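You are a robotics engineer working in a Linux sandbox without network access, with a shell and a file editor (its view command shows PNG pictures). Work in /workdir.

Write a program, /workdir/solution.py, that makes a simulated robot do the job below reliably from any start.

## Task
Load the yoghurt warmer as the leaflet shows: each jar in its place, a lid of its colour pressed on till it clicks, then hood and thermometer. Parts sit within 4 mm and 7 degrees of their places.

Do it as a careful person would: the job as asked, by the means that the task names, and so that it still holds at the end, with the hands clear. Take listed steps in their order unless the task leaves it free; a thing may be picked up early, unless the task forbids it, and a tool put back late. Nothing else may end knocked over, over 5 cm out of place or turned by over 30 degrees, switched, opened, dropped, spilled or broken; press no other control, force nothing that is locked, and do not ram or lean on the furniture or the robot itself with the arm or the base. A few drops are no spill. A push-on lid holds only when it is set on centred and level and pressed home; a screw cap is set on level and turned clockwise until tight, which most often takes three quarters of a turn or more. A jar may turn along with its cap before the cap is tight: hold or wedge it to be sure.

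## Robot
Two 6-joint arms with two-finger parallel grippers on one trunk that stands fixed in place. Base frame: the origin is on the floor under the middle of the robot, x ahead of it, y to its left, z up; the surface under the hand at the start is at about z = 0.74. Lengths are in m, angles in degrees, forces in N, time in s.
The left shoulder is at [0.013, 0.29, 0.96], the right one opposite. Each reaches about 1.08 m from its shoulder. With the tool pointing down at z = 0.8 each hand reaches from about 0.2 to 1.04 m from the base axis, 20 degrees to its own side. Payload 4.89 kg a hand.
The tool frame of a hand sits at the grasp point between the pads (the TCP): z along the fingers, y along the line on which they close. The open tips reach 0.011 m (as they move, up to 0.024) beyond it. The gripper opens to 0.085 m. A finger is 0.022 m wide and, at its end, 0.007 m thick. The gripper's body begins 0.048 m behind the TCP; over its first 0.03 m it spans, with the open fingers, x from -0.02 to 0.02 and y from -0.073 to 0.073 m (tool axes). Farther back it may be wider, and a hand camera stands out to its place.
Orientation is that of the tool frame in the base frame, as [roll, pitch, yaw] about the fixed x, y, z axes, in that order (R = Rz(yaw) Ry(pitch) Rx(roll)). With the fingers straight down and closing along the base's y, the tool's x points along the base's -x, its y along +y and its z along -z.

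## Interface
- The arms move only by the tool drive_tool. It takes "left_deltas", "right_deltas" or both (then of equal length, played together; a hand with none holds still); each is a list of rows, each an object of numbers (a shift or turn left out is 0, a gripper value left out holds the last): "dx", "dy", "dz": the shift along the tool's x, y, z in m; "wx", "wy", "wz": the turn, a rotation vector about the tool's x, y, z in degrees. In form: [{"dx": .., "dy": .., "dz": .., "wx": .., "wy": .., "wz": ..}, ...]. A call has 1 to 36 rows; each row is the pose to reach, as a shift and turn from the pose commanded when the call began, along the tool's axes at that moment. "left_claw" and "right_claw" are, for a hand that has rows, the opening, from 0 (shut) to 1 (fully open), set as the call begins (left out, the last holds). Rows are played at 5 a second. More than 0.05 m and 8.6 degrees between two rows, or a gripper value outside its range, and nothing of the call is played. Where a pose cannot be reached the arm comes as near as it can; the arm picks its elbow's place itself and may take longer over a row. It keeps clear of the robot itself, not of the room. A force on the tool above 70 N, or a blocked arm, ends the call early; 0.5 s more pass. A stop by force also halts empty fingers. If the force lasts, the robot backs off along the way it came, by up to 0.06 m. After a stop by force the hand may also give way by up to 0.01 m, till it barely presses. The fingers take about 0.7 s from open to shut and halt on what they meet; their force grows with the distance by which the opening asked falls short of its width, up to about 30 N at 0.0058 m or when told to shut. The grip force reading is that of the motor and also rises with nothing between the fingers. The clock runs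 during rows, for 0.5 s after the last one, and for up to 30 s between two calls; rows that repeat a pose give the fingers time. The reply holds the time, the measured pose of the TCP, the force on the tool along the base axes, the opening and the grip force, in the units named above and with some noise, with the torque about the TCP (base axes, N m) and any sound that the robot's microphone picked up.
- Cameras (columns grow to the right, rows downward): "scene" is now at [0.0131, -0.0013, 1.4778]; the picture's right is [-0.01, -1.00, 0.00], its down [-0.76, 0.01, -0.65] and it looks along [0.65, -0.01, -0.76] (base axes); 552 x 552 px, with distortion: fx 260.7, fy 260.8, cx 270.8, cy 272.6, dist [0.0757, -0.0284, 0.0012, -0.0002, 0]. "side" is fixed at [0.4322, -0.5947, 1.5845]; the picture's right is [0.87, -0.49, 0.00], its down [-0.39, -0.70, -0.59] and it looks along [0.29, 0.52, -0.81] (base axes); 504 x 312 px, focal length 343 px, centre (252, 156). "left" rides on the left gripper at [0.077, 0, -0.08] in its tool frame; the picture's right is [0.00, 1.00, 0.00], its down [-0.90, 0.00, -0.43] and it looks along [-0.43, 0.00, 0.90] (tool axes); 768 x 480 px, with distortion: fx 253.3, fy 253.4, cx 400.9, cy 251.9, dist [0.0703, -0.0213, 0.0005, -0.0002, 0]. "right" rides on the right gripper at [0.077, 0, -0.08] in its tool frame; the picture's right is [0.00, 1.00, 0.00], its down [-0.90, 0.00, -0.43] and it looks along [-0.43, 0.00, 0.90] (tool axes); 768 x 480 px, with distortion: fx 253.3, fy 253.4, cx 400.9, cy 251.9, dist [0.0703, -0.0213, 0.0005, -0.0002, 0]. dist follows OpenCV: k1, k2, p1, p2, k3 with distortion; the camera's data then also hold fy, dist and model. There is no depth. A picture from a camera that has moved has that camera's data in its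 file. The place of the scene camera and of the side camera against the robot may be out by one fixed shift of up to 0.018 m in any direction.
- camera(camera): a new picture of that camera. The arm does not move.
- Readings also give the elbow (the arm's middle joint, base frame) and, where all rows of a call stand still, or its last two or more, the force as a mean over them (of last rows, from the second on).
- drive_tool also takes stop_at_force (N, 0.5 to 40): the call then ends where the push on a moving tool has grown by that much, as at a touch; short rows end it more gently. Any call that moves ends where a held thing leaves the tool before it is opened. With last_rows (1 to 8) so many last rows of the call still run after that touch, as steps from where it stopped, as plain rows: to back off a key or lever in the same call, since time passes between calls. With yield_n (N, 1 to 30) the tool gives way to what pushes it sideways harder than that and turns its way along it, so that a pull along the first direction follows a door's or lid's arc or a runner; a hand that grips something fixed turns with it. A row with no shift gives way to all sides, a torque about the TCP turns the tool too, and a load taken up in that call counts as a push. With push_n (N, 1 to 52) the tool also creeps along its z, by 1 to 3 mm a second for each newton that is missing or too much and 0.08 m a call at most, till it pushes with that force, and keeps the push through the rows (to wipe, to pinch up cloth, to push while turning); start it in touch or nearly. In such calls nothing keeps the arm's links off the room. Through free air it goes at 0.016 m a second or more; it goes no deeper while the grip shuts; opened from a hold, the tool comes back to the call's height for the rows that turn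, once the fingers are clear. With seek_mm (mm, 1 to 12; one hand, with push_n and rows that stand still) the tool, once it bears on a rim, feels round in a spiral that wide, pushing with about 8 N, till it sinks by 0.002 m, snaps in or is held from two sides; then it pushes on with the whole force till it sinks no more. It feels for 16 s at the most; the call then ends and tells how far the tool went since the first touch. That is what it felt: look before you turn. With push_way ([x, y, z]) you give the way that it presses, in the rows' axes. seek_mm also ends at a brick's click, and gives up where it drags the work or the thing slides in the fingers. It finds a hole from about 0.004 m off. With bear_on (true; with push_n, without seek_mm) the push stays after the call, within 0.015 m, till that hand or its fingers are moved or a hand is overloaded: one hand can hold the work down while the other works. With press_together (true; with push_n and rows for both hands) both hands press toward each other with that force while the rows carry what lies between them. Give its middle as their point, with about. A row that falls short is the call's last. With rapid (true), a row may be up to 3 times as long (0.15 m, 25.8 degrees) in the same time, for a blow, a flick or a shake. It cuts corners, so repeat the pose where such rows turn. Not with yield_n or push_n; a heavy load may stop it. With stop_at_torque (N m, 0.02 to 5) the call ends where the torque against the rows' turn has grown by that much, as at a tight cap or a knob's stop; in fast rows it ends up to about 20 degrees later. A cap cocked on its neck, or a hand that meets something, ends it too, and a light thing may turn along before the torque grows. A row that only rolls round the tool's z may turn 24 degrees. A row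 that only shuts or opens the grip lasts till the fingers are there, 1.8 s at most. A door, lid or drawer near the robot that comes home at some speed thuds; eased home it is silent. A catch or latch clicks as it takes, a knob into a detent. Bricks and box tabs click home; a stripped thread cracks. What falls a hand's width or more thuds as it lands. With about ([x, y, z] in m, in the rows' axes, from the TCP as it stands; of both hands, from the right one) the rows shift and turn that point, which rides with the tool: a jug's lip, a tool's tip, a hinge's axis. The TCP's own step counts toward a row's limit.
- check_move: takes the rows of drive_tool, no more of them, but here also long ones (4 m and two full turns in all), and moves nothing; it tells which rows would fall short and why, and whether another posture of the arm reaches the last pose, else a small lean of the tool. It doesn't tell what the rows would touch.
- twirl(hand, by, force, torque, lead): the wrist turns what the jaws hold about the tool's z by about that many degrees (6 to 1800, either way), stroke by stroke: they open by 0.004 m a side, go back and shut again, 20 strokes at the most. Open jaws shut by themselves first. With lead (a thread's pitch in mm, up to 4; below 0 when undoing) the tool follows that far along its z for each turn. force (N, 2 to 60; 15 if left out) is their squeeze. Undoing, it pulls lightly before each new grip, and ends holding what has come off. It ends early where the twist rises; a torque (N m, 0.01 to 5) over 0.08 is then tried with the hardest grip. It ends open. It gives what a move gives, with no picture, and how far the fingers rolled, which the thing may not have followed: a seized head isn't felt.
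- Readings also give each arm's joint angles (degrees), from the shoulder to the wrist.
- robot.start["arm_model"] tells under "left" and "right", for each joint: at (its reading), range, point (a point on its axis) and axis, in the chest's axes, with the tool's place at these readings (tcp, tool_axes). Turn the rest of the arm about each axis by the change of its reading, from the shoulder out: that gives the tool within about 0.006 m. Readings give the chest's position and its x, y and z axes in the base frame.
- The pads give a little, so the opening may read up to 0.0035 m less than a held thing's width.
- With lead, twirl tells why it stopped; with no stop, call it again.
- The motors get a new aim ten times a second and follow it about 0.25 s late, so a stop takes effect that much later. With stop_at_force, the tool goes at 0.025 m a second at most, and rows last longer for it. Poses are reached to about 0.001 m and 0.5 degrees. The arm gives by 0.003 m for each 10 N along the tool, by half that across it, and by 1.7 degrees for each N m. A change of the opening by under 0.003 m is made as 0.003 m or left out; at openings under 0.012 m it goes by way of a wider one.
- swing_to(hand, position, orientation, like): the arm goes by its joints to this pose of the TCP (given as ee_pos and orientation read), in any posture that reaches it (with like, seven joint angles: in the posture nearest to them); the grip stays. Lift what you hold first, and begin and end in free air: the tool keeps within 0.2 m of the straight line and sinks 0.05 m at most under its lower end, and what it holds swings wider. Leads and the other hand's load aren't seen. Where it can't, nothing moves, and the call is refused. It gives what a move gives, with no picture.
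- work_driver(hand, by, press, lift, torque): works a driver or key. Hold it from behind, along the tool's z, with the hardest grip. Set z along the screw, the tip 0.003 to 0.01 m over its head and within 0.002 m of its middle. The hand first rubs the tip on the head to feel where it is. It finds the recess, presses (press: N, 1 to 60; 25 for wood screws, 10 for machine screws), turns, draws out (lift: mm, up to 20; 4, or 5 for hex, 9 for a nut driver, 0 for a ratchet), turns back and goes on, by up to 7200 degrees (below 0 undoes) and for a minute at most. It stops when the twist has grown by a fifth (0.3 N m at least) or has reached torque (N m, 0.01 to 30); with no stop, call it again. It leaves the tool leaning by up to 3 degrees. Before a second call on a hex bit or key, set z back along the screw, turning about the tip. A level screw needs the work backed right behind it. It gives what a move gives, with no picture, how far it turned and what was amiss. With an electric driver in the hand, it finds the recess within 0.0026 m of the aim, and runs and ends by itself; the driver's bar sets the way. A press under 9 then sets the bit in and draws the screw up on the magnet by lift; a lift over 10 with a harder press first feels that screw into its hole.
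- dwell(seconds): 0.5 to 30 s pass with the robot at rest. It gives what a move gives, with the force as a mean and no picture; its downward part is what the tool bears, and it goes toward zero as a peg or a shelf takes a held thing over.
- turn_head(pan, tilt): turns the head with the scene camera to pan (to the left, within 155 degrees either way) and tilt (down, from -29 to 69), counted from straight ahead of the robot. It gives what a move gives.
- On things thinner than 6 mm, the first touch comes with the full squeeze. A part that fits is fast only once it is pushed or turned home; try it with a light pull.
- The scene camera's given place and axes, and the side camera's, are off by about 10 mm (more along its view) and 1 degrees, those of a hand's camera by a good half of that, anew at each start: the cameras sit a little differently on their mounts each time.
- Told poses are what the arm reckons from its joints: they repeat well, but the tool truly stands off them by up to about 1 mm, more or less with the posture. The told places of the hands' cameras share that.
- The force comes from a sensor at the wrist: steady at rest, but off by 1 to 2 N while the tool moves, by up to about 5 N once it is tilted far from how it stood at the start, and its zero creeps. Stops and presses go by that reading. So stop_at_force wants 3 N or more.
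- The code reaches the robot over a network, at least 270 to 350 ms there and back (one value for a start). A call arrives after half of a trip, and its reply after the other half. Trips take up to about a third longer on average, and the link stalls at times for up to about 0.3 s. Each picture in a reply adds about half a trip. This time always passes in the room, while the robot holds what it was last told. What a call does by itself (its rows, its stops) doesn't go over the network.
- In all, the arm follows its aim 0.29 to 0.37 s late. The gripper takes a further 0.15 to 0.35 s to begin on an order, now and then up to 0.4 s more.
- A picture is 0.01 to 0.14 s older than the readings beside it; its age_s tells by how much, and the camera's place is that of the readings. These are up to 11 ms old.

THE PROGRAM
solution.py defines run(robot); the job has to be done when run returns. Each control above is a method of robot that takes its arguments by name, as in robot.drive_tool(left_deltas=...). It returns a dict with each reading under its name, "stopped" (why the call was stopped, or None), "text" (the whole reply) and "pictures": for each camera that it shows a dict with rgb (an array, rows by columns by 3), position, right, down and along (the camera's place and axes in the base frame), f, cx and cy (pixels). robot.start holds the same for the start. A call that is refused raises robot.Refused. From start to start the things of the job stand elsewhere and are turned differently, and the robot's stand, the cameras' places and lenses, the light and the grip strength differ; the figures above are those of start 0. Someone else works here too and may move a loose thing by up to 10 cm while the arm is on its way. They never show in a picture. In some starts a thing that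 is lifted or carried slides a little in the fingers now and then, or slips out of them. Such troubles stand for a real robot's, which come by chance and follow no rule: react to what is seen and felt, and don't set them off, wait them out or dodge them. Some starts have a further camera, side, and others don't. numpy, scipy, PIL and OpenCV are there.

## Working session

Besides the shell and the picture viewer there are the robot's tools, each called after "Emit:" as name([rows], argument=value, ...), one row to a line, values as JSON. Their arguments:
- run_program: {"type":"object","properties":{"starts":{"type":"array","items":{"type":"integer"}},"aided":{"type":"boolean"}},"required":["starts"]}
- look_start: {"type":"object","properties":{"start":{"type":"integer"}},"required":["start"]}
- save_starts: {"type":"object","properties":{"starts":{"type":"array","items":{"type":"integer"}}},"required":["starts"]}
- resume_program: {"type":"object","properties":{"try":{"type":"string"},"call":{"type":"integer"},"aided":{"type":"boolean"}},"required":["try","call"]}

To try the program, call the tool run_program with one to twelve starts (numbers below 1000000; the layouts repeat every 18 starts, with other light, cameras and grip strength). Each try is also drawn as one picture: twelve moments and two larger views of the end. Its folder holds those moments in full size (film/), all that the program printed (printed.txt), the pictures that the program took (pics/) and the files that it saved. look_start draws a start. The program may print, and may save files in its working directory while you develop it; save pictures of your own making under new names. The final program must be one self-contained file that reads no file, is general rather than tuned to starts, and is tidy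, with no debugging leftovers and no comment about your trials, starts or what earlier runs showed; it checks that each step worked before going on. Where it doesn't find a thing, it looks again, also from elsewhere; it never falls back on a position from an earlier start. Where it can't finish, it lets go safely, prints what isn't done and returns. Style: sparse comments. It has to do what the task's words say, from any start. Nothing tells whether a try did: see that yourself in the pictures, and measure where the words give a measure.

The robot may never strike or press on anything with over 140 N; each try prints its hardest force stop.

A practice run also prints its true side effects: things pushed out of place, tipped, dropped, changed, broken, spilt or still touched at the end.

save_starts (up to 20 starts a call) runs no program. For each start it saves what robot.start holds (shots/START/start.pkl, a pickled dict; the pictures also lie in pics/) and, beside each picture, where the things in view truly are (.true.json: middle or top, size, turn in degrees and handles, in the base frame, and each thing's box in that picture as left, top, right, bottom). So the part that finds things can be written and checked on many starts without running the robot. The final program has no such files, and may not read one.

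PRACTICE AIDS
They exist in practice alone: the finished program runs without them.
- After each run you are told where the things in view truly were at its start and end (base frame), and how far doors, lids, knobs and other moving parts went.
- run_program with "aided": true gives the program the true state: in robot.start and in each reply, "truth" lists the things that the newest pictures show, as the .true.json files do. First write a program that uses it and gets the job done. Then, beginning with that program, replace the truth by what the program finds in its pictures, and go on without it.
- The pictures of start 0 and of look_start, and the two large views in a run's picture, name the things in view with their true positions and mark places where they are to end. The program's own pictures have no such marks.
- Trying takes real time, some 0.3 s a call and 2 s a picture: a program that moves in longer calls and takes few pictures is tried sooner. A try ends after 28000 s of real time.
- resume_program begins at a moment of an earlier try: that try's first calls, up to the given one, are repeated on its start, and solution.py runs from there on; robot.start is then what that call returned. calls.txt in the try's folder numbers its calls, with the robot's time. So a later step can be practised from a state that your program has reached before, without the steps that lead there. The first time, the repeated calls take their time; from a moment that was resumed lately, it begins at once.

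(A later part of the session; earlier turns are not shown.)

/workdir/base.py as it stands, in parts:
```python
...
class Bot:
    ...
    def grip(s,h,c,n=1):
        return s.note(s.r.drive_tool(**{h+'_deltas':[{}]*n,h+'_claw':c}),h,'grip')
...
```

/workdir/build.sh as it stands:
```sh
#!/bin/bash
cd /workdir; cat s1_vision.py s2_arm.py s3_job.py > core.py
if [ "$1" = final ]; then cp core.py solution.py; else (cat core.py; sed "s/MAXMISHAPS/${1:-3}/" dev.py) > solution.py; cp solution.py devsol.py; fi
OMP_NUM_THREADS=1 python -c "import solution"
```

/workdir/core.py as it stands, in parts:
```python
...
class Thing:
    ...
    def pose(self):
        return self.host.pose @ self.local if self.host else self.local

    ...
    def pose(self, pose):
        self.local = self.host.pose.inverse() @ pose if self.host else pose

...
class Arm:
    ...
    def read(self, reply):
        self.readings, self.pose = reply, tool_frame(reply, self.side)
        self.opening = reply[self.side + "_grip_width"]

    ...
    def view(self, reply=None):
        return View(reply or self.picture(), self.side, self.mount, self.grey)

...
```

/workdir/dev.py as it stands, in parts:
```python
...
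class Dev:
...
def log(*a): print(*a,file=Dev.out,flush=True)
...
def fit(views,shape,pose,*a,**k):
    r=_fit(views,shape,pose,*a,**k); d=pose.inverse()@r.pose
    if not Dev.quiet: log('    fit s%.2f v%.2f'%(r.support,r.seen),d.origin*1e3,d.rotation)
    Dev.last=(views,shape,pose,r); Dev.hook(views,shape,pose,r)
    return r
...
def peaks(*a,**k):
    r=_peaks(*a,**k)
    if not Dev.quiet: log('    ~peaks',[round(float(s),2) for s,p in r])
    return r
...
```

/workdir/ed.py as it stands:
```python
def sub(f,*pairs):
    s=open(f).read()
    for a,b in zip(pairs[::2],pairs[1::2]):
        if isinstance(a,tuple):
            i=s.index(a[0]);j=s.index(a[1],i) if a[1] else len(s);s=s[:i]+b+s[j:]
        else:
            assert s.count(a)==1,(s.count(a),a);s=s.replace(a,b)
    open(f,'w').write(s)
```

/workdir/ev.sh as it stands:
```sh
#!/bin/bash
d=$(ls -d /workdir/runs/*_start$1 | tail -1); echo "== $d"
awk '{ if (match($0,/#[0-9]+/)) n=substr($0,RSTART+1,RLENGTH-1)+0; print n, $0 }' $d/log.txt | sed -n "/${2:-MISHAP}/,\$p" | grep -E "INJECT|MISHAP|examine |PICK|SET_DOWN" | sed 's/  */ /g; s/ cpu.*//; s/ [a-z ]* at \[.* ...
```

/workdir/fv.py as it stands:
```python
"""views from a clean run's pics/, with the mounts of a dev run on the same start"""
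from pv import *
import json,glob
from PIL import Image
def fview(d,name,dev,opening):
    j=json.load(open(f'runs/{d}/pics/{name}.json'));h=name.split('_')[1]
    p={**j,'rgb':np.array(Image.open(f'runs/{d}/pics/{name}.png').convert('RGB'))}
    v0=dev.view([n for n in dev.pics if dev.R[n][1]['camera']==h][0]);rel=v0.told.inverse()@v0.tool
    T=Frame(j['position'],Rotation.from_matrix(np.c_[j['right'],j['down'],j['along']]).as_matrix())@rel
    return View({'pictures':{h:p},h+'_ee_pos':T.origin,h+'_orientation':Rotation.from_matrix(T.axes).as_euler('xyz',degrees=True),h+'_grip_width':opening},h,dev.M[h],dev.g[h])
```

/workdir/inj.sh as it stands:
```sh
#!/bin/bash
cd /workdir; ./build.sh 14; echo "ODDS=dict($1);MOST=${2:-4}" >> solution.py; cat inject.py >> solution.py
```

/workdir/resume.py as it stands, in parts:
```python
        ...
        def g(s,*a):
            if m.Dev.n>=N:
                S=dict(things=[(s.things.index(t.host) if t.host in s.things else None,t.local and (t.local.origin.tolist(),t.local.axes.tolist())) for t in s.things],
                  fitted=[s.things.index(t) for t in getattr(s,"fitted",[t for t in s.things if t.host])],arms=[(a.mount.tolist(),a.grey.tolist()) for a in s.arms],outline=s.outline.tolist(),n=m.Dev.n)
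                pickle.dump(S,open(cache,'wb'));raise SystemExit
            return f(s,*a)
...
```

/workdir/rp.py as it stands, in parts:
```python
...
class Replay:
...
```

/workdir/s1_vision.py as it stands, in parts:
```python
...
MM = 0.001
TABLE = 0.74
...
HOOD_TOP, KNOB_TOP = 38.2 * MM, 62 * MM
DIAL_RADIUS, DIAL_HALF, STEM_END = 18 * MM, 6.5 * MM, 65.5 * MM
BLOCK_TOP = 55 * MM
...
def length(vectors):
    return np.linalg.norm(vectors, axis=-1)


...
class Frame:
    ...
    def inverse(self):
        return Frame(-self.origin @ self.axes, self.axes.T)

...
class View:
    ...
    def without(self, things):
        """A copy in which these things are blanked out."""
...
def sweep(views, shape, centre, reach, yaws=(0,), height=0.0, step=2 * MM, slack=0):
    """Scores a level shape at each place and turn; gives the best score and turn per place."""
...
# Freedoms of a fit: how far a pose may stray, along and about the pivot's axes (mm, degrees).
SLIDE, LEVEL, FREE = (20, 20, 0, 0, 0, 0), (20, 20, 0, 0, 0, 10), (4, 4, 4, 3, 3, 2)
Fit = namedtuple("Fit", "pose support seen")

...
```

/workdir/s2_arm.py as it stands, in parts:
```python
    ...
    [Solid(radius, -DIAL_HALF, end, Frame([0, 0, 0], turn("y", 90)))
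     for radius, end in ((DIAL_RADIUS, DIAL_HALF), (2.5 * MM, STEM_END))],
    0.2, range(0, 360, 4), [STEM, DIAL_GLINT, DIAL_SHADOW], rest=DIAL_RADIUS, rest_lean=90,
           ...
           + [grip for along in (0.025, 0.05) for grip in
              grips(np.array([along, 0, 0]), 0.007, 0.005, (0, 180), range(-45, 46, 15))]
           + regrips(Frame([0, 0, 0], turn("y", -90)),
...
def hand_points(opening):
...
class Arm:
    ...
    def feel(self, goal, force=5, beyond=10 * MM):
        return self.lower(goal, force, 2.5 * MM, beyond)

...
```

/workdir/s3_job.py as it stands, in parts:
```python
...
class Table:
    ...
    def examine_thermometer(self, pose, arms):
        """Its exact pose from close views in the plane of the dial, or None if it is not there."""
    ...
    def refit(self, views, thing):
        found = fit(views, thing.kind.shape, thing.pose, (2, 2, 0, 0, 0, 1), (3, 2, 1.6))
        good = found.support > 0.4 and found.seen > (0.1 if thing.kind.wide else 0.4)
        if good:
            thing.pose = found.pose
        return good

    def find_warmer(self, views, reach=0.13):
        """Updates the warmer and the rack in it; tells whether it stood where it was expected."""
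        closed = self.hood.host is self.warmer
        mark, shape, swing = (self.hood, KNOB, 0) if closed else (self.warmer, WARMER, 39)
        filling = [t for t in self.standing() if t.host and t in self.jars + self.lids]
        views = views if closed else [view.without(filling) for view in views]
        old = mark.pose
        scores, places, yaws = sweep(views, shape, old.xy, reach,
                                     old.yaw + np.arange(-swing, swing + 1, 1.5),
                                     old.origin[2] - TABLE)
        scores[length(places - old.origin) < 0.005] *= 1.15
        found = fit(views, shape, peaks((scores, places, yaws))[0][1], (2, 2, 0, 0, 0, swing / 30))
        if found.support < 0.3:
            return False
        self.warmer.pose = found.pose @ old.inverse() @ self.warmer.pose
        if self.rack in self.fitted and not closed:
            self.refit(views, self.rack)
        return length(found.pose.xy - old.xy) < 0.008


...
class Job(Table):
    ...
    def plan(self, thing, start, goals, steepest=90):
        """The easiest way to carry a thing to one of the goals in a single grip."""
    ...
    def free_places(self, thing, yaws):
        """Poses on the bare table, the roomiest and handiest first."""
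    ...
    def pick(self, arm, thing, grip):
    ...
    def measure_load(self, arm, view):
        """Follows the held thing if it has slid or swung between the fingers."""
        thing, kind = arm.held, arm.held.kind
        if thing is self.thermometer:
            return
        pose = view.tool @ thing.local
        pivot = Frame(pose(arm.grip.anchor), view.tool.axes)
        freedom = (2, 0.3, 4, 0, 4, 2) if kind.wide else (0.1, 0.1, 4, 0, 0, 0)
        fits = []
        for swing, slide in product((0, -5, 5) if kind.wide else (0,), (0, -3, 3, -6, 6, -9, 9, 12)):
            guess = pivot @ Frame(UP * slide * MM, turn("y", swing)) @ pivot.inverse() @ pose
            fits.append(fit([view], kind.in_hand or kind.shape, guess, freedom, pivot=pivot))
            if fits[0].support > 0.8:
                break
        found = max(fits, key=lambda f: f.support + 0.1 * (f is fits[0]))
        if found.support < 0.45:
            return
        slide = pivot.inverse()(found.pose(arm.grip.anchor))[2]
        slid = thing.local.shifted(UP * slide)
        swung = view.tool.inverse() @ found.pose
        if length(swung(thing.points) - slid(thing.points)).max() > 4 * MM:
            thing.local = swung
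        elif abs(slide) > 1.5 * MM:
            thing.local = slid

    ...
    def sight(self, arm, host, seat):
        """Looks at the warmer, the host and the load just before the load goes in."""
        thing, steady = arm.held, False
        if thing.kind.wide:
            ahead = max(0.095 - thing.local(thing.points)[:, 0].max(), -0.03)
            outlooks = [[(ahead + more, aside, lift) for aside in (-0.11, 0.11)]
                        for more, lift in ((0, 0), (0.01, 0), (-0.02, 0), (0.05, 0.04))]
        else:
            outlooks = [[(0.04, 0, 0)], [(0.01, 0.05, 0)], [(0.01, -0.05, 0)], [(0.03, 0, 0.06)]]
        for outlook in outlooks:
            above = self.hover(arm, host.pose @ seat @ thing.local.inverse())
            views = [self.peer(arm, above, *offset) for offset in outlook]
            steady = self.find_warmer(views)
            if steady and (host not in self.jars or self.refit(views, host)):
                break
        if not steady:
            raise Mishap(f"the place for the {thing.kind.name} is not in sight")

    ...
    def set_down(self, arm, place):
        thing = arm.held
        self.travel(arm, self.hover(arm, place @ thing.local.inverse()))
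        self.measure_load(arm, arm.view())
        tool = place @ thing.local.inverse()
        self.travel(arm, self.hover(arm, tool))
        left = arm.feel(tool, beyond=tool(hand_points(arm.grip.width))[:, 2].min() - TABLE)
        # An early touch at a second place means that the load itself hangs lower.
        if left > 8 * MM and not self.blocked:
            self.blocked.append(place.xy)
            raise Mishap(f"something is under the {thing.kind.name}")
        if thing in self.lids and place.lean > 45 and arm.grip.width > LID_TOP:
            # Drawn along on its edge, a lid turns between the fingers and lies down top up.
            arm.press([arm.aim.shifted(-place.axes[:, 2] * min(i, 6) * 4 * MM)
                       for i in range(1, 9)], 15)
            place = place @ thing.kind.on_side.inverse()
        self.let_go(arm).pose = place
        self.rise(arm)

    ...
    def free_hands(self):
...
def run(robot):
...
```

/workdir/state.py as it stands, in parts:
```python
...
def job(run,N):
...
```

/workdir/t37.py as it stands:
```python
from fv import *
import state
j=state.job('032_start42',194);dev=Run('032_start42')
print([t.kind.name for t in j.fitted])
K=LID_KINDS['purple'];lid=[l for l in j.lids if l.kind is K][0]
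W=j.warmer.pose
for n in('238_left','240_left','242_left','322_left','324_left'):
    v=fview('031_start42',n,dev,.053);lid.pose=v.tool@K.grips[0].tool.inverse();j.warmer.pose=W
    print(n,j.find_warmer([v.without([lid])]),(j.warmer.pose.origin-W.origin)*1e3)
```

```bash
cd /workdir && export OMP_NUM_THREADS=1; python - <<'E'
from ed import sub
sub('s3_job.py',('        views = views if closed else [view.without(filling)','        return length(found.pose.xy - old.xy) < 0.008'),
'''        bare = views if closed else [view.without(filling) for view in views]
        old = mark.pose

        def agreement(pose):
            return sum(fit(views, thing.kind.shape, pose @ old.inverse() @ thing.pose,
                           (0.3, 0.3, 0, 0, 0, 0.3), (2,)).support ** 2
                       for thing in [self.warmer] + self.fitted)

        swept = sweep(bare, shape, old.xy, reach, old.yaw + np.arange(-swing, swing + 1, 1.5),
                      old.origin[2] - TABLE)
        guess = max([old] + [pose for _, pose in peaks(swept, 6, 3 * MM)], key=agreement)
        found = fit(bare, shape, guess, (2, 2, 0, 0, 0, swing / 30))
        if found.support < 0.3:
            return False
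        self.warmer.pose = found.pose @ old.inverse() @ self.warmer.pose
        if self.rack in self.fitted and not closed:
            self.refit(bare, self.rack)
''',
'''            outlooks = [[(0.04, 0, 0)], [(0.01, 0.05, 0)], [(0.01, -0.05, 0)], [(0.03, 0, 0.06)]]
''','''            outlooks = [[(0.04, 0, 0)], [(0.01, 0.05, 0)], [(-0.015, -0.055, 0)],
                        [(0.03, 0, 0.06)], [(-0.015, 0.055, 0)]]
''','''            if fits[0].support > 0.8:''','''            if fits[0].support > 0.8:''')
sub('dev.py',"    if not Dev.quiet: log('    fit s","    if not Dev.quiet and a[-1:]!=((2,),): log('    fit s")
E
./build.sh 3; sed -i 's/^import state/import state,time/; s/\*1e3)$/*1e3,time.process_time())/' t37.py; python t37.py
cat > t40.py <<'E'
"""replay recorded runs with the current dev build; list find_warmer errors"""
import rp,sys,os,re,importlib
for d in sys.argv[1:]:
    import devsol;importlib.reload(devsol)
    try: devsol.run(rp.Replay('runs/'+d),False)
    except BaseException as e: print(type(e))
    for f in ('runs/'+d+'/log.txt','/tmp/replay%d.txt'%os.getpid()):
        s=open(f).read();E=[max(abs(float(x)) for x in m.split()[:2]) for m in re.findall(r'find_warmer \w+ err \[(.*?)\]',s)]
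        print(d,re.findall(r'#(\d+)',s)[-1],s.count('find_warmer False'),s.count('MOVED'),sorted(E)[-6:],re.findall(r'cpu\d+',s)[-1])
E
python t40.py 032_start42 > /tmp/a.txt & python t40.py 032_start46; wait; cat /tmp/a.txt
```

```text
['rack', 'purple jar', 'green jar', 'green jar', 'white jar', 'purple jar', 'white jar', 'purple lid']
238_left True [0. 0. 0.] 0.704523352
240_left True [-0. -0.  0.] 0.922330639
242_left True [0.5 0.2 0. ] 1.134067302
322_left True [-0.  -0.1  0. ] 1.346837986
324_left True [-0. -0.  0.] 1.559338079
The warmer is loaded.
032_start46 346 0 2 [0.9, 0.9, 1.1, 1.2, 1.4, 2.0] cpu57
032_start46 346 0 0 [0.9, 1.1, 1.2, 1.2, 1.4, 2.0] cpu47
The warmer is loaded.
032_start42 360 0 0 [0.7, 0.8, 0.8, 0.8, 0.8, 2.1] cpu56
032_start42 360 0 0 [0.7, 0.7, 0.7, 0.8, 0.8, 0.8] cpu46
```

```bash
cd /workdir && export OMP_NUM_THREADS=1; python - <<'E'
from ed import sub
sub('s3_job.py',('        def agreement(pose):','        swept = sweep(bare'),
'''        signs = [(shape, old)] + [(t.kind.shape, t.pose) for t in self.fitted if not closed]

        def agreement(pose):
            return sum(fit(views, sign, pose @ old.inverse() @ place, TIGHT, (2,)).support ** 2
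                       for sign, place in signs)

''','''        old = mark.pose

        signs''','''        old = mark.pose
        signs''')
sub('s1_vision.py','''SLIDE, LEVEL, FREE = (20, 20, 0, 0, 0, 0), (20, 20, 0, 0, 0, 10), (4, 4, 4, 3, 3, 2)
''','''SLIDE, LEVEL = (20, 20, 0, 0, 0, 0), (20, 20, 0, 0, 0, 10)
FREE, TIGHT = (4, 4, 4, 3, 3, 2), (0.3, 0.3, 0, 0, 0, 0.3)
''')
E
./build.sh 3; python t37.py | tail -3; cat > sn8.py <<'E'
def snippet(job):
    Dev.limit=9;t=job.thermometer;G=[g for g in t.kind.grips if g.width<.006]
    for along,lean in ((.025,0),(.05,0),(.05,45),(.025,30)):
        t.kind.grips=[g for g in G if abs(g.anchor[0]-along)<.001 and abs(g.tool.lean-lean)<1]
        job.strains.clear()
        try:
            p=job.plan(t,t.pose,job.free_places(t,[t.pose.yaw+40])[:5])
            if not p.arm: log('NOPLAN');continue
            job.pick(p.arm,t,p.grip);job.set_down(p.arm,p.goal)
        except Mishap: job.free_hands()
    job.examine_thermometer(t.pose,job.arms)
E
python resume.py 016_start36 60 sn8.py
```

```text
242_left True [0.5 0.2 0. ] 1.130083169
322_left True [-0.  -0.1  0. ] 1.342656603
324_left True [-0. -0.  0.] 1.554268325
state after call 65
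```

Emit:
resume_program(try="016_start36", call=64, aided=true)

```text
start 36: the program ran to its end; ended at 313 s after 61 calls; force stops 0; side effects: none; picture: runs/033_start36/film.png
truly, at the start (base frame, m): yoghurt warmer middle [0.749, 0.014, 0.765], turned -3.0 degrees; jar rack middle [0.839, 0.419, 0.769], turned -179.0 degrees; plain yoghurt jar middle [0.971, -0.198, 0.769], turned 114.0 degrees; plain yoghurt jar middle [0.664, -0.272, 0.769], turned 151.0 degrees; pandan yoghurt jar middle [0.659, -0.437, 0.769], turned -24.0 degrees; pandan yoghurt jar middle [0.754, 0.169, 0.769], turned 2.0 degrees; taro yoghurt jar middle [0.887, -0.306, 0.769], turned -162.0 degrees; taro yoghurt jar middle [0.783, -0.254, 0.769], turned 163.0 degrees; warmer hood middle [0.608, 0.332, 0.771], turned -90.0 degrees; dial thermometer middle [0.641, -0.138, 0.758], turned -28.0 degrees; jar lid middle [0.55, -0.077, 0.746], turned -88.0 degrees; jar lid middle [0.839, -0.399, 0.746], turned -132.0 degrees; jar lid middle [0.727, -0.131, 0.746], turned 29.0 degrees; jar lid middle [0.549, -0.238, 0.746], turned -95.0 degrees; jar lid middle [0.817, -0.153, 0.746], turned 36.0 degrees; jar lid middle [0.726, -0.355, 0.746], turned 166.0 degrees
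truly, at the end (base frame, m): yoghurt warmer middle [0.749, 0.014, 0.765], turned -3.0 degrees; jar rack middle [0.748, 0.015, 0.779], turned 177.0 degrees; plain yoghurt jar middle [0.971, -0.198, 0.769], turned 114.0 degrees; plain yoghurt jar middle [0.664, -0.272, 0.769], turned 151.0 degrees; pandan yoghurt jar middle [0.659, -0.437, 0.769], turned -24.0 degrees; pandan yoghurt jar middle [0.754, 0.169, 0.769], turned 2.0 degrees; taro yoghurt jar middle [0.887, -0.306, 0.769], turned -162.0 degrees; taro yoghurt jar middle [0.783, -0.254, 0.769], turned 163.0 degrees; warmer hood middle [0.608, 0.332, 0.771], turned -90.0 degrees; dial thermometer middle [0.629, -0.132, 0.751], turned 97.0 degrees; jar lid middle [0.55, -0.077, 0.746], turned -88.0 degrees; jar lid middle [0.839, -0.399, 0.746], turned -132.0 degrees; jar lid middle [0.727, -0.131, 0.746], turned 29.0 degrees; jar lid middle [0.549, -0.238, 0.746], turned -95.0 degrees; jar lid middle [0.817, -0.153, 0.746], turned 36.0 degrees; jar lid middle [0.726, -0.355, 0.746], turned 166.0 degrees
```

```bash
cd /workdir && grep -v "~" runs/033_start36/log.txt | cut -c1-130 | head -70
```

```text
PICK left thermometer grip(w5 lean0) cpu0
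  #2 pic left
  #4 pic left
    fit s0.64 v1.00 [2. 0. 0.] [0.  0.  0.2]
  examine_thermometer [ 627.4 -162.1  758. ] y61.8 
  #6 t184 l [ 639.1 -139.1  103.8] F [ 0.8 -0.2 -0.3] w29.2 {'_claw': 0.34}  
  #7 t188 l [ 639.5 -140.2   35. ] F [0.2 0.1 0.3] w29.2 {'force': 5}  
  #8 t190 l [ 639.2 -139.7   35.2] F [-0.4  0.2  0.4] w5.7 {'_claw': 0.0}  
SET_DOWN left [ 600. -190.  758.] y103.6 cpu1
  #11 pic left
  load err [-0.1  0.9  0.3] yaw 0.4 tilt 90
  #13 t205 l [ 593.8 -165.1   35.3] F [-0.3  0.6  0.4] w5.1 {'force': 5}  touch
  #14 t207 l [ 593.8 -165.1   35.3] F [-0.5  0.3 -0.2] w10.8 {'_claw': 0.13}  
PICK left thermometer grip(w5 lean0) cpu1
  #16 t212 l [ 593.9 -164.9  111.9] F [ 0.2 -0.8 -0.7] w85.3 {'_claw': 1.0}  
  #18 pic left
  #20 pic left
    fit s0.95 v1.00 [ 0.6 -0.9  0. ] [0.  0.  1.2]
  examine_thermometer [ 597.8 -191.2  758. ] y102.8 
  #22 t222 l [ 586.4 -142.5  104.3] F [ 0.3 -0.2 -0.6] w29.2 {'_claw': 0.34}  
  #23 t226 l [ 586.7 -142.6   35.3] F [ 0.5 -0.3 -0.1] w29.2 {'force': 5}  
  #24 t228 l [ 586.7 -142.6   35.2] F [ 0.4 -0.2 -0.2] w5.1 {'_claw': 0.0}  
SET_DOWN left [ 630. -160.  758.] y143.6 cpu1
  #27 pic left
  load err [0.3 0.7 0. ] yaw -0.3 tilt 90
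  #29 t242 l [ 589.8 -130.8   34.7] F [-0.2  0.5  2.1] w5.1 {'force': 5}  
  #30 t244 l [ 589.7 -130.3   33.9] F [ 0.6  0.2 -0.9] w5.1 {'force': 5}  touch
  #31 t246 l [ 589.7 -130.4   34.3] F [ 0.5  0.2 -0.3] w10.8 {'_claw': 0.13}  
PICK left thermometer grip(w5 lean45) cpu1
  #33 t251 l [ 589.8 -130.5  112.6] F [ 0.5  0.5 -0.6] w84.8 {'_claw': 1.0}  
  #35 pic left
  #37 pic left
    fit s0.86 v0.98 [ 1.3 -0.   0. ] [ 0.   0.  -0.2]
  examine_thermometer [ 630.  -160.2  758. ] y142.5 
  #39 t261 l [ 581.1 -122.7  109.6] F [ 0.7 -0.3  0. ] w28.9 {'_claw': 0.34}  
  #40 t264 l [ 580.6 -122.5   35.8] F [ 1.3 -0.4  0.5] w28.9 {'force': 5}  
  #41 t266 l [ 580.7 -122.5   35.9] F [ 1.4 -0.3  0.4] w5.7 {'_claw': 0.0}  
SET_DOWN left [ 660. -130.  758.] y-176.4 cpu1
  #44 pic left
  load err [-0.5  0.1  0.2] yaw -0.3 tilt 90
  #46 t281 l [ 598.4 -134.3   35.4] F [0.3 1.6 0.9] w5.7 {'force': 5}  
  #47 t283 l [ 597.7 -134.2   26.3] F [0.  1.4 2.3] w5.7 {'force': 5}  
  #48 t285 l [ 597.6 -134.6   25.3] F [-0.3  1.   0.9] w10.8 {'_claw': 0.13}  
PICK left thermometer grip(w5 lean30) cpu2
  #50 t290 l [ 598.1 -133.9  112.6] F [ 0.2  1.2 -0.6] w85.3 {'_claw': 1.0}  
  #52 pic left
  #54 pic left
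    fit s0.44 v1.00 [2.1 0.3 0. ] [0.  0.  0.1]
  examine_thermometer None 
MISHAP the thermometer is not where it was
FREE_HANDS cpu2
  #58 pic left
  #61 pic right
    fit s0.36 v1.00 [-0.2  0.8  0. ] [ 0.   0.  -0.9]
  examine_thermometer None 
```

```bash
cd /workdir && export OMP_NUM_THREADS=1; python - <<'E'
from ed import sub
sub('s3_job.py','''        left = arm.feel(tool, beyond=tool(hand_points(arm.grip.width))[:, 2].min() - TABLE)
''','''        clearance = tool(hand_points(arm.grip.width))[:, 2].min() - TABLE
        left = arm.feel(tool, beyond=clearance if arm.grip.width > STEM_WIDTH else 0)
''')
sub('s2_arm.py','0.007, 0.005, (0, 180)','0.007, STEM_WIDTH, (0, 180)')
sub('s1_vision.py','DIAL_RADIUS, DIAL_HALF, STEM_END = 18 * MM, 6.5 * MM, 65.5 * MM','DIAL_RADIUS, DIAL_HALF, STEM_END, STEM_WIDTH = 18 * MM, 6.5 * MM, 65.5 * MM, 5 * MM')
sub('s2_arm.py','(2.5 * MM, STEM_END)','(STEM_WIDTH / 2, STEM_END)')
E
./inj.sh "rack=.25,jar=.5,lid=.4,hood=.7,thermometer=.5" 5
```

```text
(no output)
```

Emit:
run_program(starts=[12,14,15,16], aided=true)

```text
start 12: the program ran to its end; ended at 2274 s after 975 calls; force stops 0; side effects: none; picture: runs/034_start12/film.png
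truly, at the start (base frame, m): yoghurt warmer middle [0.831, 0.217, 0.765], turned -82.0 degrees; jar rack middle [0.863, 0.506, 0.769], turned -86.0 degrees; plain yoghurt jar middle [0.928, -0.096, 0.769], turned 43.0 degrees; plain yoghurt jar middle [0.612, -0.011, 0.769], turned -39.0 degrees; pandan yoghurt jar middle [0.62, 0.094, 0.769], turned -94.0 degrees; pandan yoghurt jar middle [0.813, 0.022, 0.769], turned -139.0 degrees; taro yoghurt jar middle [1.064, -0.173, 0.769], turned 166.0 degrees; taro yoghurt jar middle [0.81, -0.06, 0.769], turned -77.0 degrees; warmer hood middle [0.677, 0.534, 0.771], turned 89.0 degrees; dial thermometer middle [0.651, 0.171, 0.758], turned 89.0 degrees; jar lid middle [0.682, -0.131, 0.746], turned 145.0 degrees; jar lid middle [0.713, -0.041, 0.746], turned 178.0 degrees; jar lid middle [0.828, -0.154, 0.746], turned -176.0 degrees; jar lid middle [0.69, -0.229, 0.746], turned -58.0 degrees; jar lid middle [0.642, 0.366, 0.746], turned 104.0 degrees; jar lid middle [0.871, -0.244, 0.746], turned -175.0 degrees
truly, at the end (base frame, m): yoghurt warmer middle [0.831, 0.217, 0.765], turned -82.0 degrees; jar rack middle [0.83, 0.217, 0.779], turned -82.0 degrees; plain yoghurt jar middle [0.784, 0.284, 0.779], turned 35.0 degrees; plain yoghurt jar middle [0.857, 0.293, 0.779], turned -47.0 degrees; pandan yoghurt jar middle [0.867, 0.222, 0.779], turned -86.0 degrees; pandan yoghurt jar middle [0.794, 0.213, 0.779], turned -72.0 degrees; taro yoghurt jar middle [1.064, -0.173, 0.769], turned 166.0 degrees; taro yoghurt jar middle [0.877, 0.151, 0.779], turned 17.0 degrees; warmer hood middle [0.677, 0.534, 0.771], turned 89.0 degrees; dial thermometer middle [0.651, 0.171, 0.758], turned 89.0 degrees; jar lid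 middle [0.682, -0.131, 0.746], turned 145.0 degrees; jar lid middle [0.713, -0.041, 0.746], turned 178.0 degrees; jar lid middle [0.828, -0.154, 0.746], turned -176.0 degrees; jar lid middle [0.69, -0.229, 0.746], turned -58.0 degrees; jar lid middle [0.642, 0.366, 0.746], turned 104.0 degrees; jar lid middle [0.871, -0.244, 0.746], turned -175.0 degrees
Setback: the rack slipped out of the fingers.
Setback: the rack does not sit in its place.
Setback: the rack does not sit in its place.
Setback: the rack does not sit in its place.
Setback: the rack does not sit in its place.
Setback: the place for the rack is not in sight.
Setback: the green jar slipped out of the fingers.
Setback: the purple jar slipped out of the fingers.
Setback: the purple jar is not where it was.
Setback: the green jar slipped out of the fingers.
Setback: the white jar does not sit in its place.
Setback: no hand can take the white jar.
Setback: no hand can take the white jar.
Setback: no hand can take the white jar.
          ~~~~~~^^^^^^^^^^^^^^^^^^^^^^^^^^^^^^^^^^^^^^^^^^^^
  File "solution.py", line 1695, in _mi
    if Dev.mishaps>Dev.limit: raise KeyError('too many mishaps: '+m)
                              ^^^^^^^^^^^^^^^^^^^^^^^^^^^^^^^^^^^^^^
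KeyError: 'too many mishaps: no hand can take the white jar'

start 14: the program ran to its end; ended at 1642 s after 701 calls; force stops 0; side effects: none; picture: runs/034_start14/film.png
truly, at the start (base frame, m): yoghurt warmer middle [0.74, 0.12, 0.765], turned -90.0 degrees; jar rack middle [0.812, 0.478, 0.769], turned -101.0 degrees; plain yoghurt jar middle [0.955, -0.336, 0.769], turned 134.0 degrees; plain yoghurt jar middle [0.773, -0.31, 0.769], turned 85.0 degrees; pandan yoghurt jar middle [0.769, -0.062, 0.769], turned 53.0 degrees; pandan yoghurt jar middle [0.906, -0.144, 0.769], turned -131.0 degrees; taro yoghurt jar middle [0.658, -0.117, 0.769], turned -1.0 degrees; taro yoghurt jar middle [0.87, 0.011, 0.769], turned -175.0 degrees; warmer hood middle [0.607, 0.431, 0.771], turned -94.0 degrees; dial thermometer middle [0.86, 0.302, 0.758], turned 10.0 degrees; jar lid middle [0.571, -0.164, 0.746], turned 79.0 degrees; jar lid middle [0.597, -0.252, 0.746], turned -150.0 degrees; jar lid middle [0.589, 0.249, 0.746], turned 38.0 degrees; jar lid middle [0.603, -0.007, 0.746], turned -82.0 degrees; jar lid middle [0.79, -0.19, 0.746], turned -38.0 degrees; jar lid middle [0.669, -0.35, 0.746], turned -27.0 degrees
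truly, at the end (base frame, m): yoghurt warmer middle [0.74, 0.12, 0.765], turned -90.0 degrees; jar rack middle [0.741, 0.121, 0.779], turned -90.0 degrees; plain yoghurt jar middle [0.778, 0.194, 0.779], turned 164.0 degrees; plain yoghurt jar middle [0.705, 0.192, 0.779], turned 121.0 degrees; pandan yoghurt jar middle [0.778, 0.121, 0.779], turned 83.0 degrees; pandan yoghurt jar middle [0.704, 0.121, 0.779], turned -131.0 degrees; taro yoghurt jar middle [0.778, 0.049, 0.779], turned -16.0 degrees; taro yoghurt jar middle [0.705, 0.049, 0.779], turned -145.0 degrees; warmer hood middle [0.74, 0.12, 0.815], turned -90.0 degrees; dial thermometer middle [0.74, 0.121, 0.824], turned 93.0 degrees; jar lid middle [0.778, 0.194, 0.805], turned 91.0 degrees; jar lid middle [0.705, 0.192, 0.805], turned -135.0 degrees; jar lid middle [0.704, 0.121, 0.805], turned 121.0 degrees; jar lid middle [0.778, 0.121, 0.805], turned -82.0 degrees; jar lid middle [0.705, 0.049, 0.805], turned -23.0 degrees; jar lid middle [0.778, 0.049, 0.805], turned -13.0 degrees
Setback: the purple jar slipped out of the fingers.
Setback: the green jar slipped out of the fingers.
Setback: the white jar slipped out of the fingers.
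Setback: the purple lid slipped out of the fingers.
Setback: the green lid slipped out of the fingers.
The warmer is loaded.

start 15: the program ran to its end; ended at 2859 s after 1236 calls; force stops 0; side effects: none; picture: runs/034_start15/film.png
truly, at the start (base frame, m): yoghurt warmer middle [0.797, 0.12, 0.765], turned -82.0 degrees; jar rack middle [0.908, 0.428, 0.769], turned -152.0 degrees; plain yoghurt jar middle [0.798, -0.331, 0.769], turned -46.0 degrees; plain yoghurt jar middle [0.93, -0.13, 0.769], turned 149.0 degrees; pandan yoghurt jar middle [0.813, -0.214, 0.769], turned 42.0 degrees; pandan yoghurt jar middle [0.954, -0.333, 0.769], turned 50.0 degrees; taro yoghurt jar middle [0.633, -0.178, 0.769], turned -144.0 degrees; taro yoghurt jar middle [0.631, -0.315, 0.769], turned -9.0 degrees; warmer hood middle [0.656, 0.381, 0.771], turned -88.0 degrees; dial thermometer middle [0.63, 0.221, 0.758], turned -104.0 degrees; jar lid middle [0.606, -0.003, 0.746], turned -109.0 degrees; jar lid middle [0.712, -0.364, 0.746], turned 10.0 degrees; jar lid middle [0.702, -0.087, 0.746], turned -90.0 degrees; jar lid middle [0.817, -0.127, 0.746], turned 113.0 degrees; jar lid middle [0.626, -0.086, 0.746], turned -89.0 degrees; jar lid middle [0.72, -0.168, 0.746], turned -125.0 degrees
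truly, at the end (base frame, m): yoghurt warmer middle [0.797, 0.12, 0.765], turned -82.0 degrees; jar rack middle [0.797, 0.119, 0.779], turned -82.0 degrees; plain yoghurt jar middle [0.75, 0.184, 0.779], turned -6.0 degrees; plain yoghurt jar middle [0.824, 0.194, 0.779], turned -155.0 degrees; pandan yoghurt jar middle [0.761, 0.114, 0.779], turned 54.0 degrees; pandan yoghurt jar middle [0.835, 0.123, 0.779], turned 58.0 degrees; taro yoghurt jar middle [0.844, 0.052, 0.779], turned -150.0 degrees; taro yoghurt jar middle [0.771, 0.043, 0.779], turned -176.0 degrees; warmer hood middle [0.629, -0.16, 0.771], turned -180.0 degrees; dial thermometer middle [0.621, 0.176, 0.758], turned 77.0 degrees; jar lid middle [0.824, 0.194, 0.805], turned -100.0 degrees; jar lid middle [0.75, 0.184, 0.805], turned 22.0 degrees; jar lid middle [0.835, 0.123, 0.805], turned -69.0 degrees; jar lid middle [0.761, 0.114, 0.805], turned 130.0 degrees; jar lid middle [0.844, 0.052, 0.805], turned 98.0 degrees; jar lid middle [0.771, 0.043, 0.805], turned 166.0 degrees
Setback: the purple jar slipped out of the fingers.
Setback: something is under the purple jar.
Setback: the white jar slipped out of the fingers.
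Setback: the purple lid slipped out of the fingers.
Setback: the purple lid slipped out of the fingers.
Setback: the green lid slipped out of the fingers.
Setback: the white lid slipped out of the fingers.
Setback: the hood slipped out of the fingers.
Setback: the hood does not sit in its place.
Setback: the left arm has no clear way.
Setback: something is under the hood.
Setback: the left arm has no clear way.
Setback: the left arm has no clear way.
Setback: something is under the hood.
Not fitted: hood, thermometer.

start 16: the program ran to its end; ended at 2976 s after 1305 calls; force stops 0; side effects: none; picture: runs/034_start16/film.png
truly, at the start (base frame, m): yoghurt warmer middle [0.777, 0.182, 0.765], turned 92.0 degrees; jar rack middle [0.925, 0.545, 0.769], turned -17.0 degrees; plain yoghurt jar middle [1.031, -0.13, 0.769], turned 14.0 degrees; plain yoghurt jar middle [0.814, -0.102, 0.769], turned 3.0 degrees; pandan yoghurt jar middle [0.74, -0.209, 0.769], turned -76.0 degrees; pandan yoghurt jar middle [0.887, -0.27, 0.769], turned -84.0 degrees; taro yoghurt jar middle [0.637, -0.183, 0.769], turned -90.0 degrees; taro yoghurt jar middle [0.771, -0.012, 0.769], turned -69.0 degrees; warmer hood middle [0.612, 0.456, 0.771], turned -97.0 degrees; dial thermometer middle [0.595, 0.265, 0.758], turned -64.0 degrees; jar lid middle [0.557, -0.14, 0.746], turned -79.0 degrees; jar lid middle [0.797, -0.332, 0.746], turned -27.0 degrees; jar lid middle [0.869, -0.018, 0.746], turned -14.0 degrees; jar lid middle [0.57, -0.269, 0.746], turned -71.0 degrees; jar lid middle [0.69, -0.048, 0.746], turned 174.0 degrees; jar lid middle [0.581, 0.066, 0.746], turned -27.0 degrees
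truly, at the end (base frame, m): yoghurt warmer middle [0.778, 0.182, 0.765], turned 92.0 degrees; jar rack middle [0.778, 0.181, 0.779], turned -88.0 degrees; plain yoghurt jar middle [0.744, 0.108, 0.779], turned 34.0 degrees; plain yoghurt jar middle [0.818, 0.11, 0.779], turned 18.0 degrees; pandan yoghurt jar middle [0.815, 0.181, 0.779], turned -14.0 degrees; pandan yoghurt jar middle [0.742, 0.179, 0.779], turned -67.0 degrees; taro yoghurt jar middle [0.738, 0.25, 0.779], turned -54.0 degrees; taro yoghurt jar middle [0.813, 0.254, 0.779], turned -81.0 degrees; warmer hood middle [0.691, -0.071, 0.771], turned -180.0 degrees; dial thermometer middle [0.595, 0.265, 0.758], turned -64.0 degrees; jar lid middle [0.818, 0.11, 0.805], turned -62.0 degrees; jar lid middle [0.744, 0.108, 0.805], turned -9.0 degrees; jar lid middle [0.742, 0.179, 0.805], turned 3.0 degrees; jar lid middle [0.815, 0.181, 0.805], turned -42.0 degrees; jar lid middle [0.813, 0.254, 0.805], turned 177.0 degrees; jar lid middle [0.738, 0.25, 0.805], turned 5.0 degrees
Setback: the purple jar slipped out of the fingers.
Setback: the green jar slipped out of the fingers.
Setback: the white jar slipped out of the fingers.
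Setback: the white jar slipped out of the fingers.
Setback: the green lid slipped out of the fingers.
Setback: the white lid slipped out of the fingers.
Setback: the hood slipped out of the fingers.
Setback: the hood does not sit in its place.
Setback: the hood does not go into its place.
Setback: the left arm has no clear way.
Setback: no hand can take the hood.
Setback: no hand can take the hood.
Setback: no hand can take the hood.
Setback: no hand can take the hood.
Not fitted: hood, thermometer.
```

```bash
cd /workdir; ls -la runs/034_start1?/rec.pkl; cat seg.sh; ./ev.sh 12 | cut -c1-110; ./ev.sh 15 "INJECT hood" | cut -c1-110;  ./ev.sh 16 "INJECT hood" | cut -c1-110
```

```text
-rw-r--r-- 1 agent agent 197711669 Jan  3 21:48 runs/034_start12/rec.pkl
-rw-r--r-- 1 agent agent 107164920 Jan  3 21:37 runs/034_start14/rec.pkl
-rw-r--r-- 1 agent agent 188588818 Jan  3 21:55 runs/034_start15/rec.pkl
-rw-r--r-- 1 agent agent 199935548 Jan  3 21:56 runs/034_start16/rec.pkl
#!/bin/bash
# seg.sh START from to : compact log between call numbers
d=$(ls -d /workdir/runs/*_start$1 | tail -1)
echo "== $d"; awk -v a=$2 -v b=$3 '{ if (match($0,/#[0-9]+/)) n=substr($0,RSTART+1,RLENGTH-1)+0; if (n>=a && n<=b) print }' $d/log.txt | grep -v "${4:-~}" | grep -v "_claw': [01]\.[1-9]\|_claw': 1.0\|ADVANCE" | sed "s/  */ /g; s/ None//; s/ cpu.*//; s/{'force': 5}//; s/{'ush_n': 10.*touch':/SEEK/" | cut -c1-200
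== /workdir/runs/034_start12
56 MISHAP the rack slipped
100 examine 0.81 [862.1 377.6 764.3] y94.6 tilt13
100 PICK left rack grip(w15 lean0)
110 examine 0.83 [861.9 377.9 764.4] y94.6 tilt13
115 SET_DOWN left [870. 470. 740.] y94.6
121 PICK left rack grip(w15 lean0)
145 MISHAP the rack does not sit in its place
177 PICK left rack grip(w15 lean0)
200 MISHAP the rack does not sit in its place
232 PICK left rack grip(w15 lean0)
255 MISHAP the rack does not sit in its place
287 PICK left rack grip(w15 lean0)
310 MISHAP the rack does not sit in its place
342 PICK left rack grip(w15 lean0)
365 MISHAP the place for the rack is not in sight
367 SET_DOWN left [870. 470. 740.] y90.0
415 examine 0.83 [869.6 469.2 740.3] y90.3
415 PICK left rack grip(w15 lean0)
436 PICK left green jar grip(w50 lean0)
444 INJECT green jar
446 MISHAP the green jar slipped
492 examine 0.81 [813. 23.8 740. ] y0.0
502 examine 0.84 [667. 93.1 740. ] y0.0
502 PICK left green jar grip(w50 lean0)
517 PICK left white jar grip(w50 lean0)
532 PICK left purple jar grip(w50 lean0)
539 INJECT purple jar
541 MISHAP the purple jar slipped
587 examine 0.81 [813.6 24. 740. ] y0.0
598 examine 0.72 [805.8 -53.3 740. ] y0.0
604 examine 0.76 [1063.3 -173.7 740. ] y0.0
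604 PICK left purple jar grip(w50 lean0)
618 examine 0.51 [847.5 -76.3 743.1] y-71.3 tilt7
618 MISHAP the purple jar is not where it was
661 examine 0.82 [813.4 23.9 740. ] y0.0
673 examine 0.69 [849.6 -82.6 740. ] y0.0
679 examine 0.76 [1063. -173.8 740. ] y0.0
679 PICK left green jar grip(w50 lean0)
687 MISHAP the green jar slipped
731 examine 0.79 [814.8 57. 740. ] y0.0
743 examine 0.69 [849.3 -83.2 740. ] y0.0
751 examine 0.76 [1063.6 -173.3 740. ] y0.0
751 PICK left green jar grip(w50 lean0)
767 PICK left purple jar grip(w50 lean12)
782 PICK right white jar grip(w50 lean12)
790 SET_DOWN right [810. -10. 740.] y0.0
797 PICK left white jar grip(w50 lean0)
820 MISHAP the white jar does not sit in its place
861 examine 0.75 [1062.9 -173.5 740. ] y0.0
861 MISHAP no hand can take the white jar
899 examine 0.76 [1063.3 -173.5 740. ] y0.0
899 MISHAP no hand can take the white jar
937 examine 0.76 [1063. -173.9 740. ] y0.0
937 MISHAP no hand can take the white jar
975 examine 0.76 [1063.3 -173.7 740. ] y0.0
975 MISHAP no hand can take the white jar
== /workdir/runs/034_start15
783 INJECT hood
785 MISHAP the hood slipped
833 examine 0.71 [661.5 355. 740.7] y92.2
833 PICK left hood grip(w28 lean0)
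894 MISHAP the hood does not sit in its place
928 PICK left hood grip(w28 lean0)
938 examine 0.70 [797.1 119.6 784.8] y98.6
1041 MISHAP the left arm has no clear way
1043 SET_DOWN left [690. -70. 740.] y0.0
1049 MISHAP something is under the hood
1051 SET_DOWN left [ 630. -220. 740.] y0.0
1101 examine 0.73 [ 629.6 -219.6 740.4] y-0.0
1101 PICK left hood grip(w28 lean0)
1109 MISHAP the left arm has no clear way
1111 SET_DOWN left [ 630. -160. 740.] y0.0
1161 examine 0.72 [ 629.3 -161.4 740.4] y0.0
1161 PICK left hood grip(w28 lean0)
1175 MISHAP the left arm has no clear way
1177 SET_DOWN left [750. -40. 740.] y45.0
1181 MISHAP something is under the hood
1183 SET_DOWN left [ 630. -160. 740.] y0.0
1233 examine 0.73 [ 628.9 -160.2 740.6] y0.0
== /workdir/runs/034_start16
790 INJECT hood
792 MISHAP the hood slipped
838 examine 0.67 [702. 201. 777.1] y73.4 tilt28
838 PICK left hood grip(w28 lean22)
848 examine 0.66 [702.2 201. 777.3] y73.2 tilt28
853 SET_DOWN left [ 600. -100. 740.] y73.4
860 PICK left hood grip(w28 lean0)
884 MISHAP the hood does not sit in its place
916 PICK left hood grip(w28 lean0)
926 examine 0.70 [778.1 181.6 784.5] y92.5
931 SET_DOWN left [ 660. -130. 740.] y92.5
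938 PICK left hood grip(w28 lean0)
1060 MISHAP the hood does not go into its place
1062 SET_DOWN left [ 690. -100. 740.] y0.0
1110 examine 0.75 [ 690.1 -100.8 740.3] y0.2
1110 PICK left hood grip(w28 lean12)
1126 MISHAP the left arm has no clear way
1128 SET_DOWN left [690. -70. 740.] y0.0
1176 examine 0.75 [690.5 -70.5 740.7] y0.0
1176 MISHAP no hand can take the hood
1218 examine 0.75 [690.5 -70.7 740.1] y-0.1
1218 MISHAP no hand can take the hood
1260 examine 0.75 [690.7 -70.7 740.3] y-0.0
1260 MISHAP no hand can take the hood
1302 examine 0.75 [690.6 -70.3 740.1] y0.2
1302 MISHAP no hand can take the hood
```

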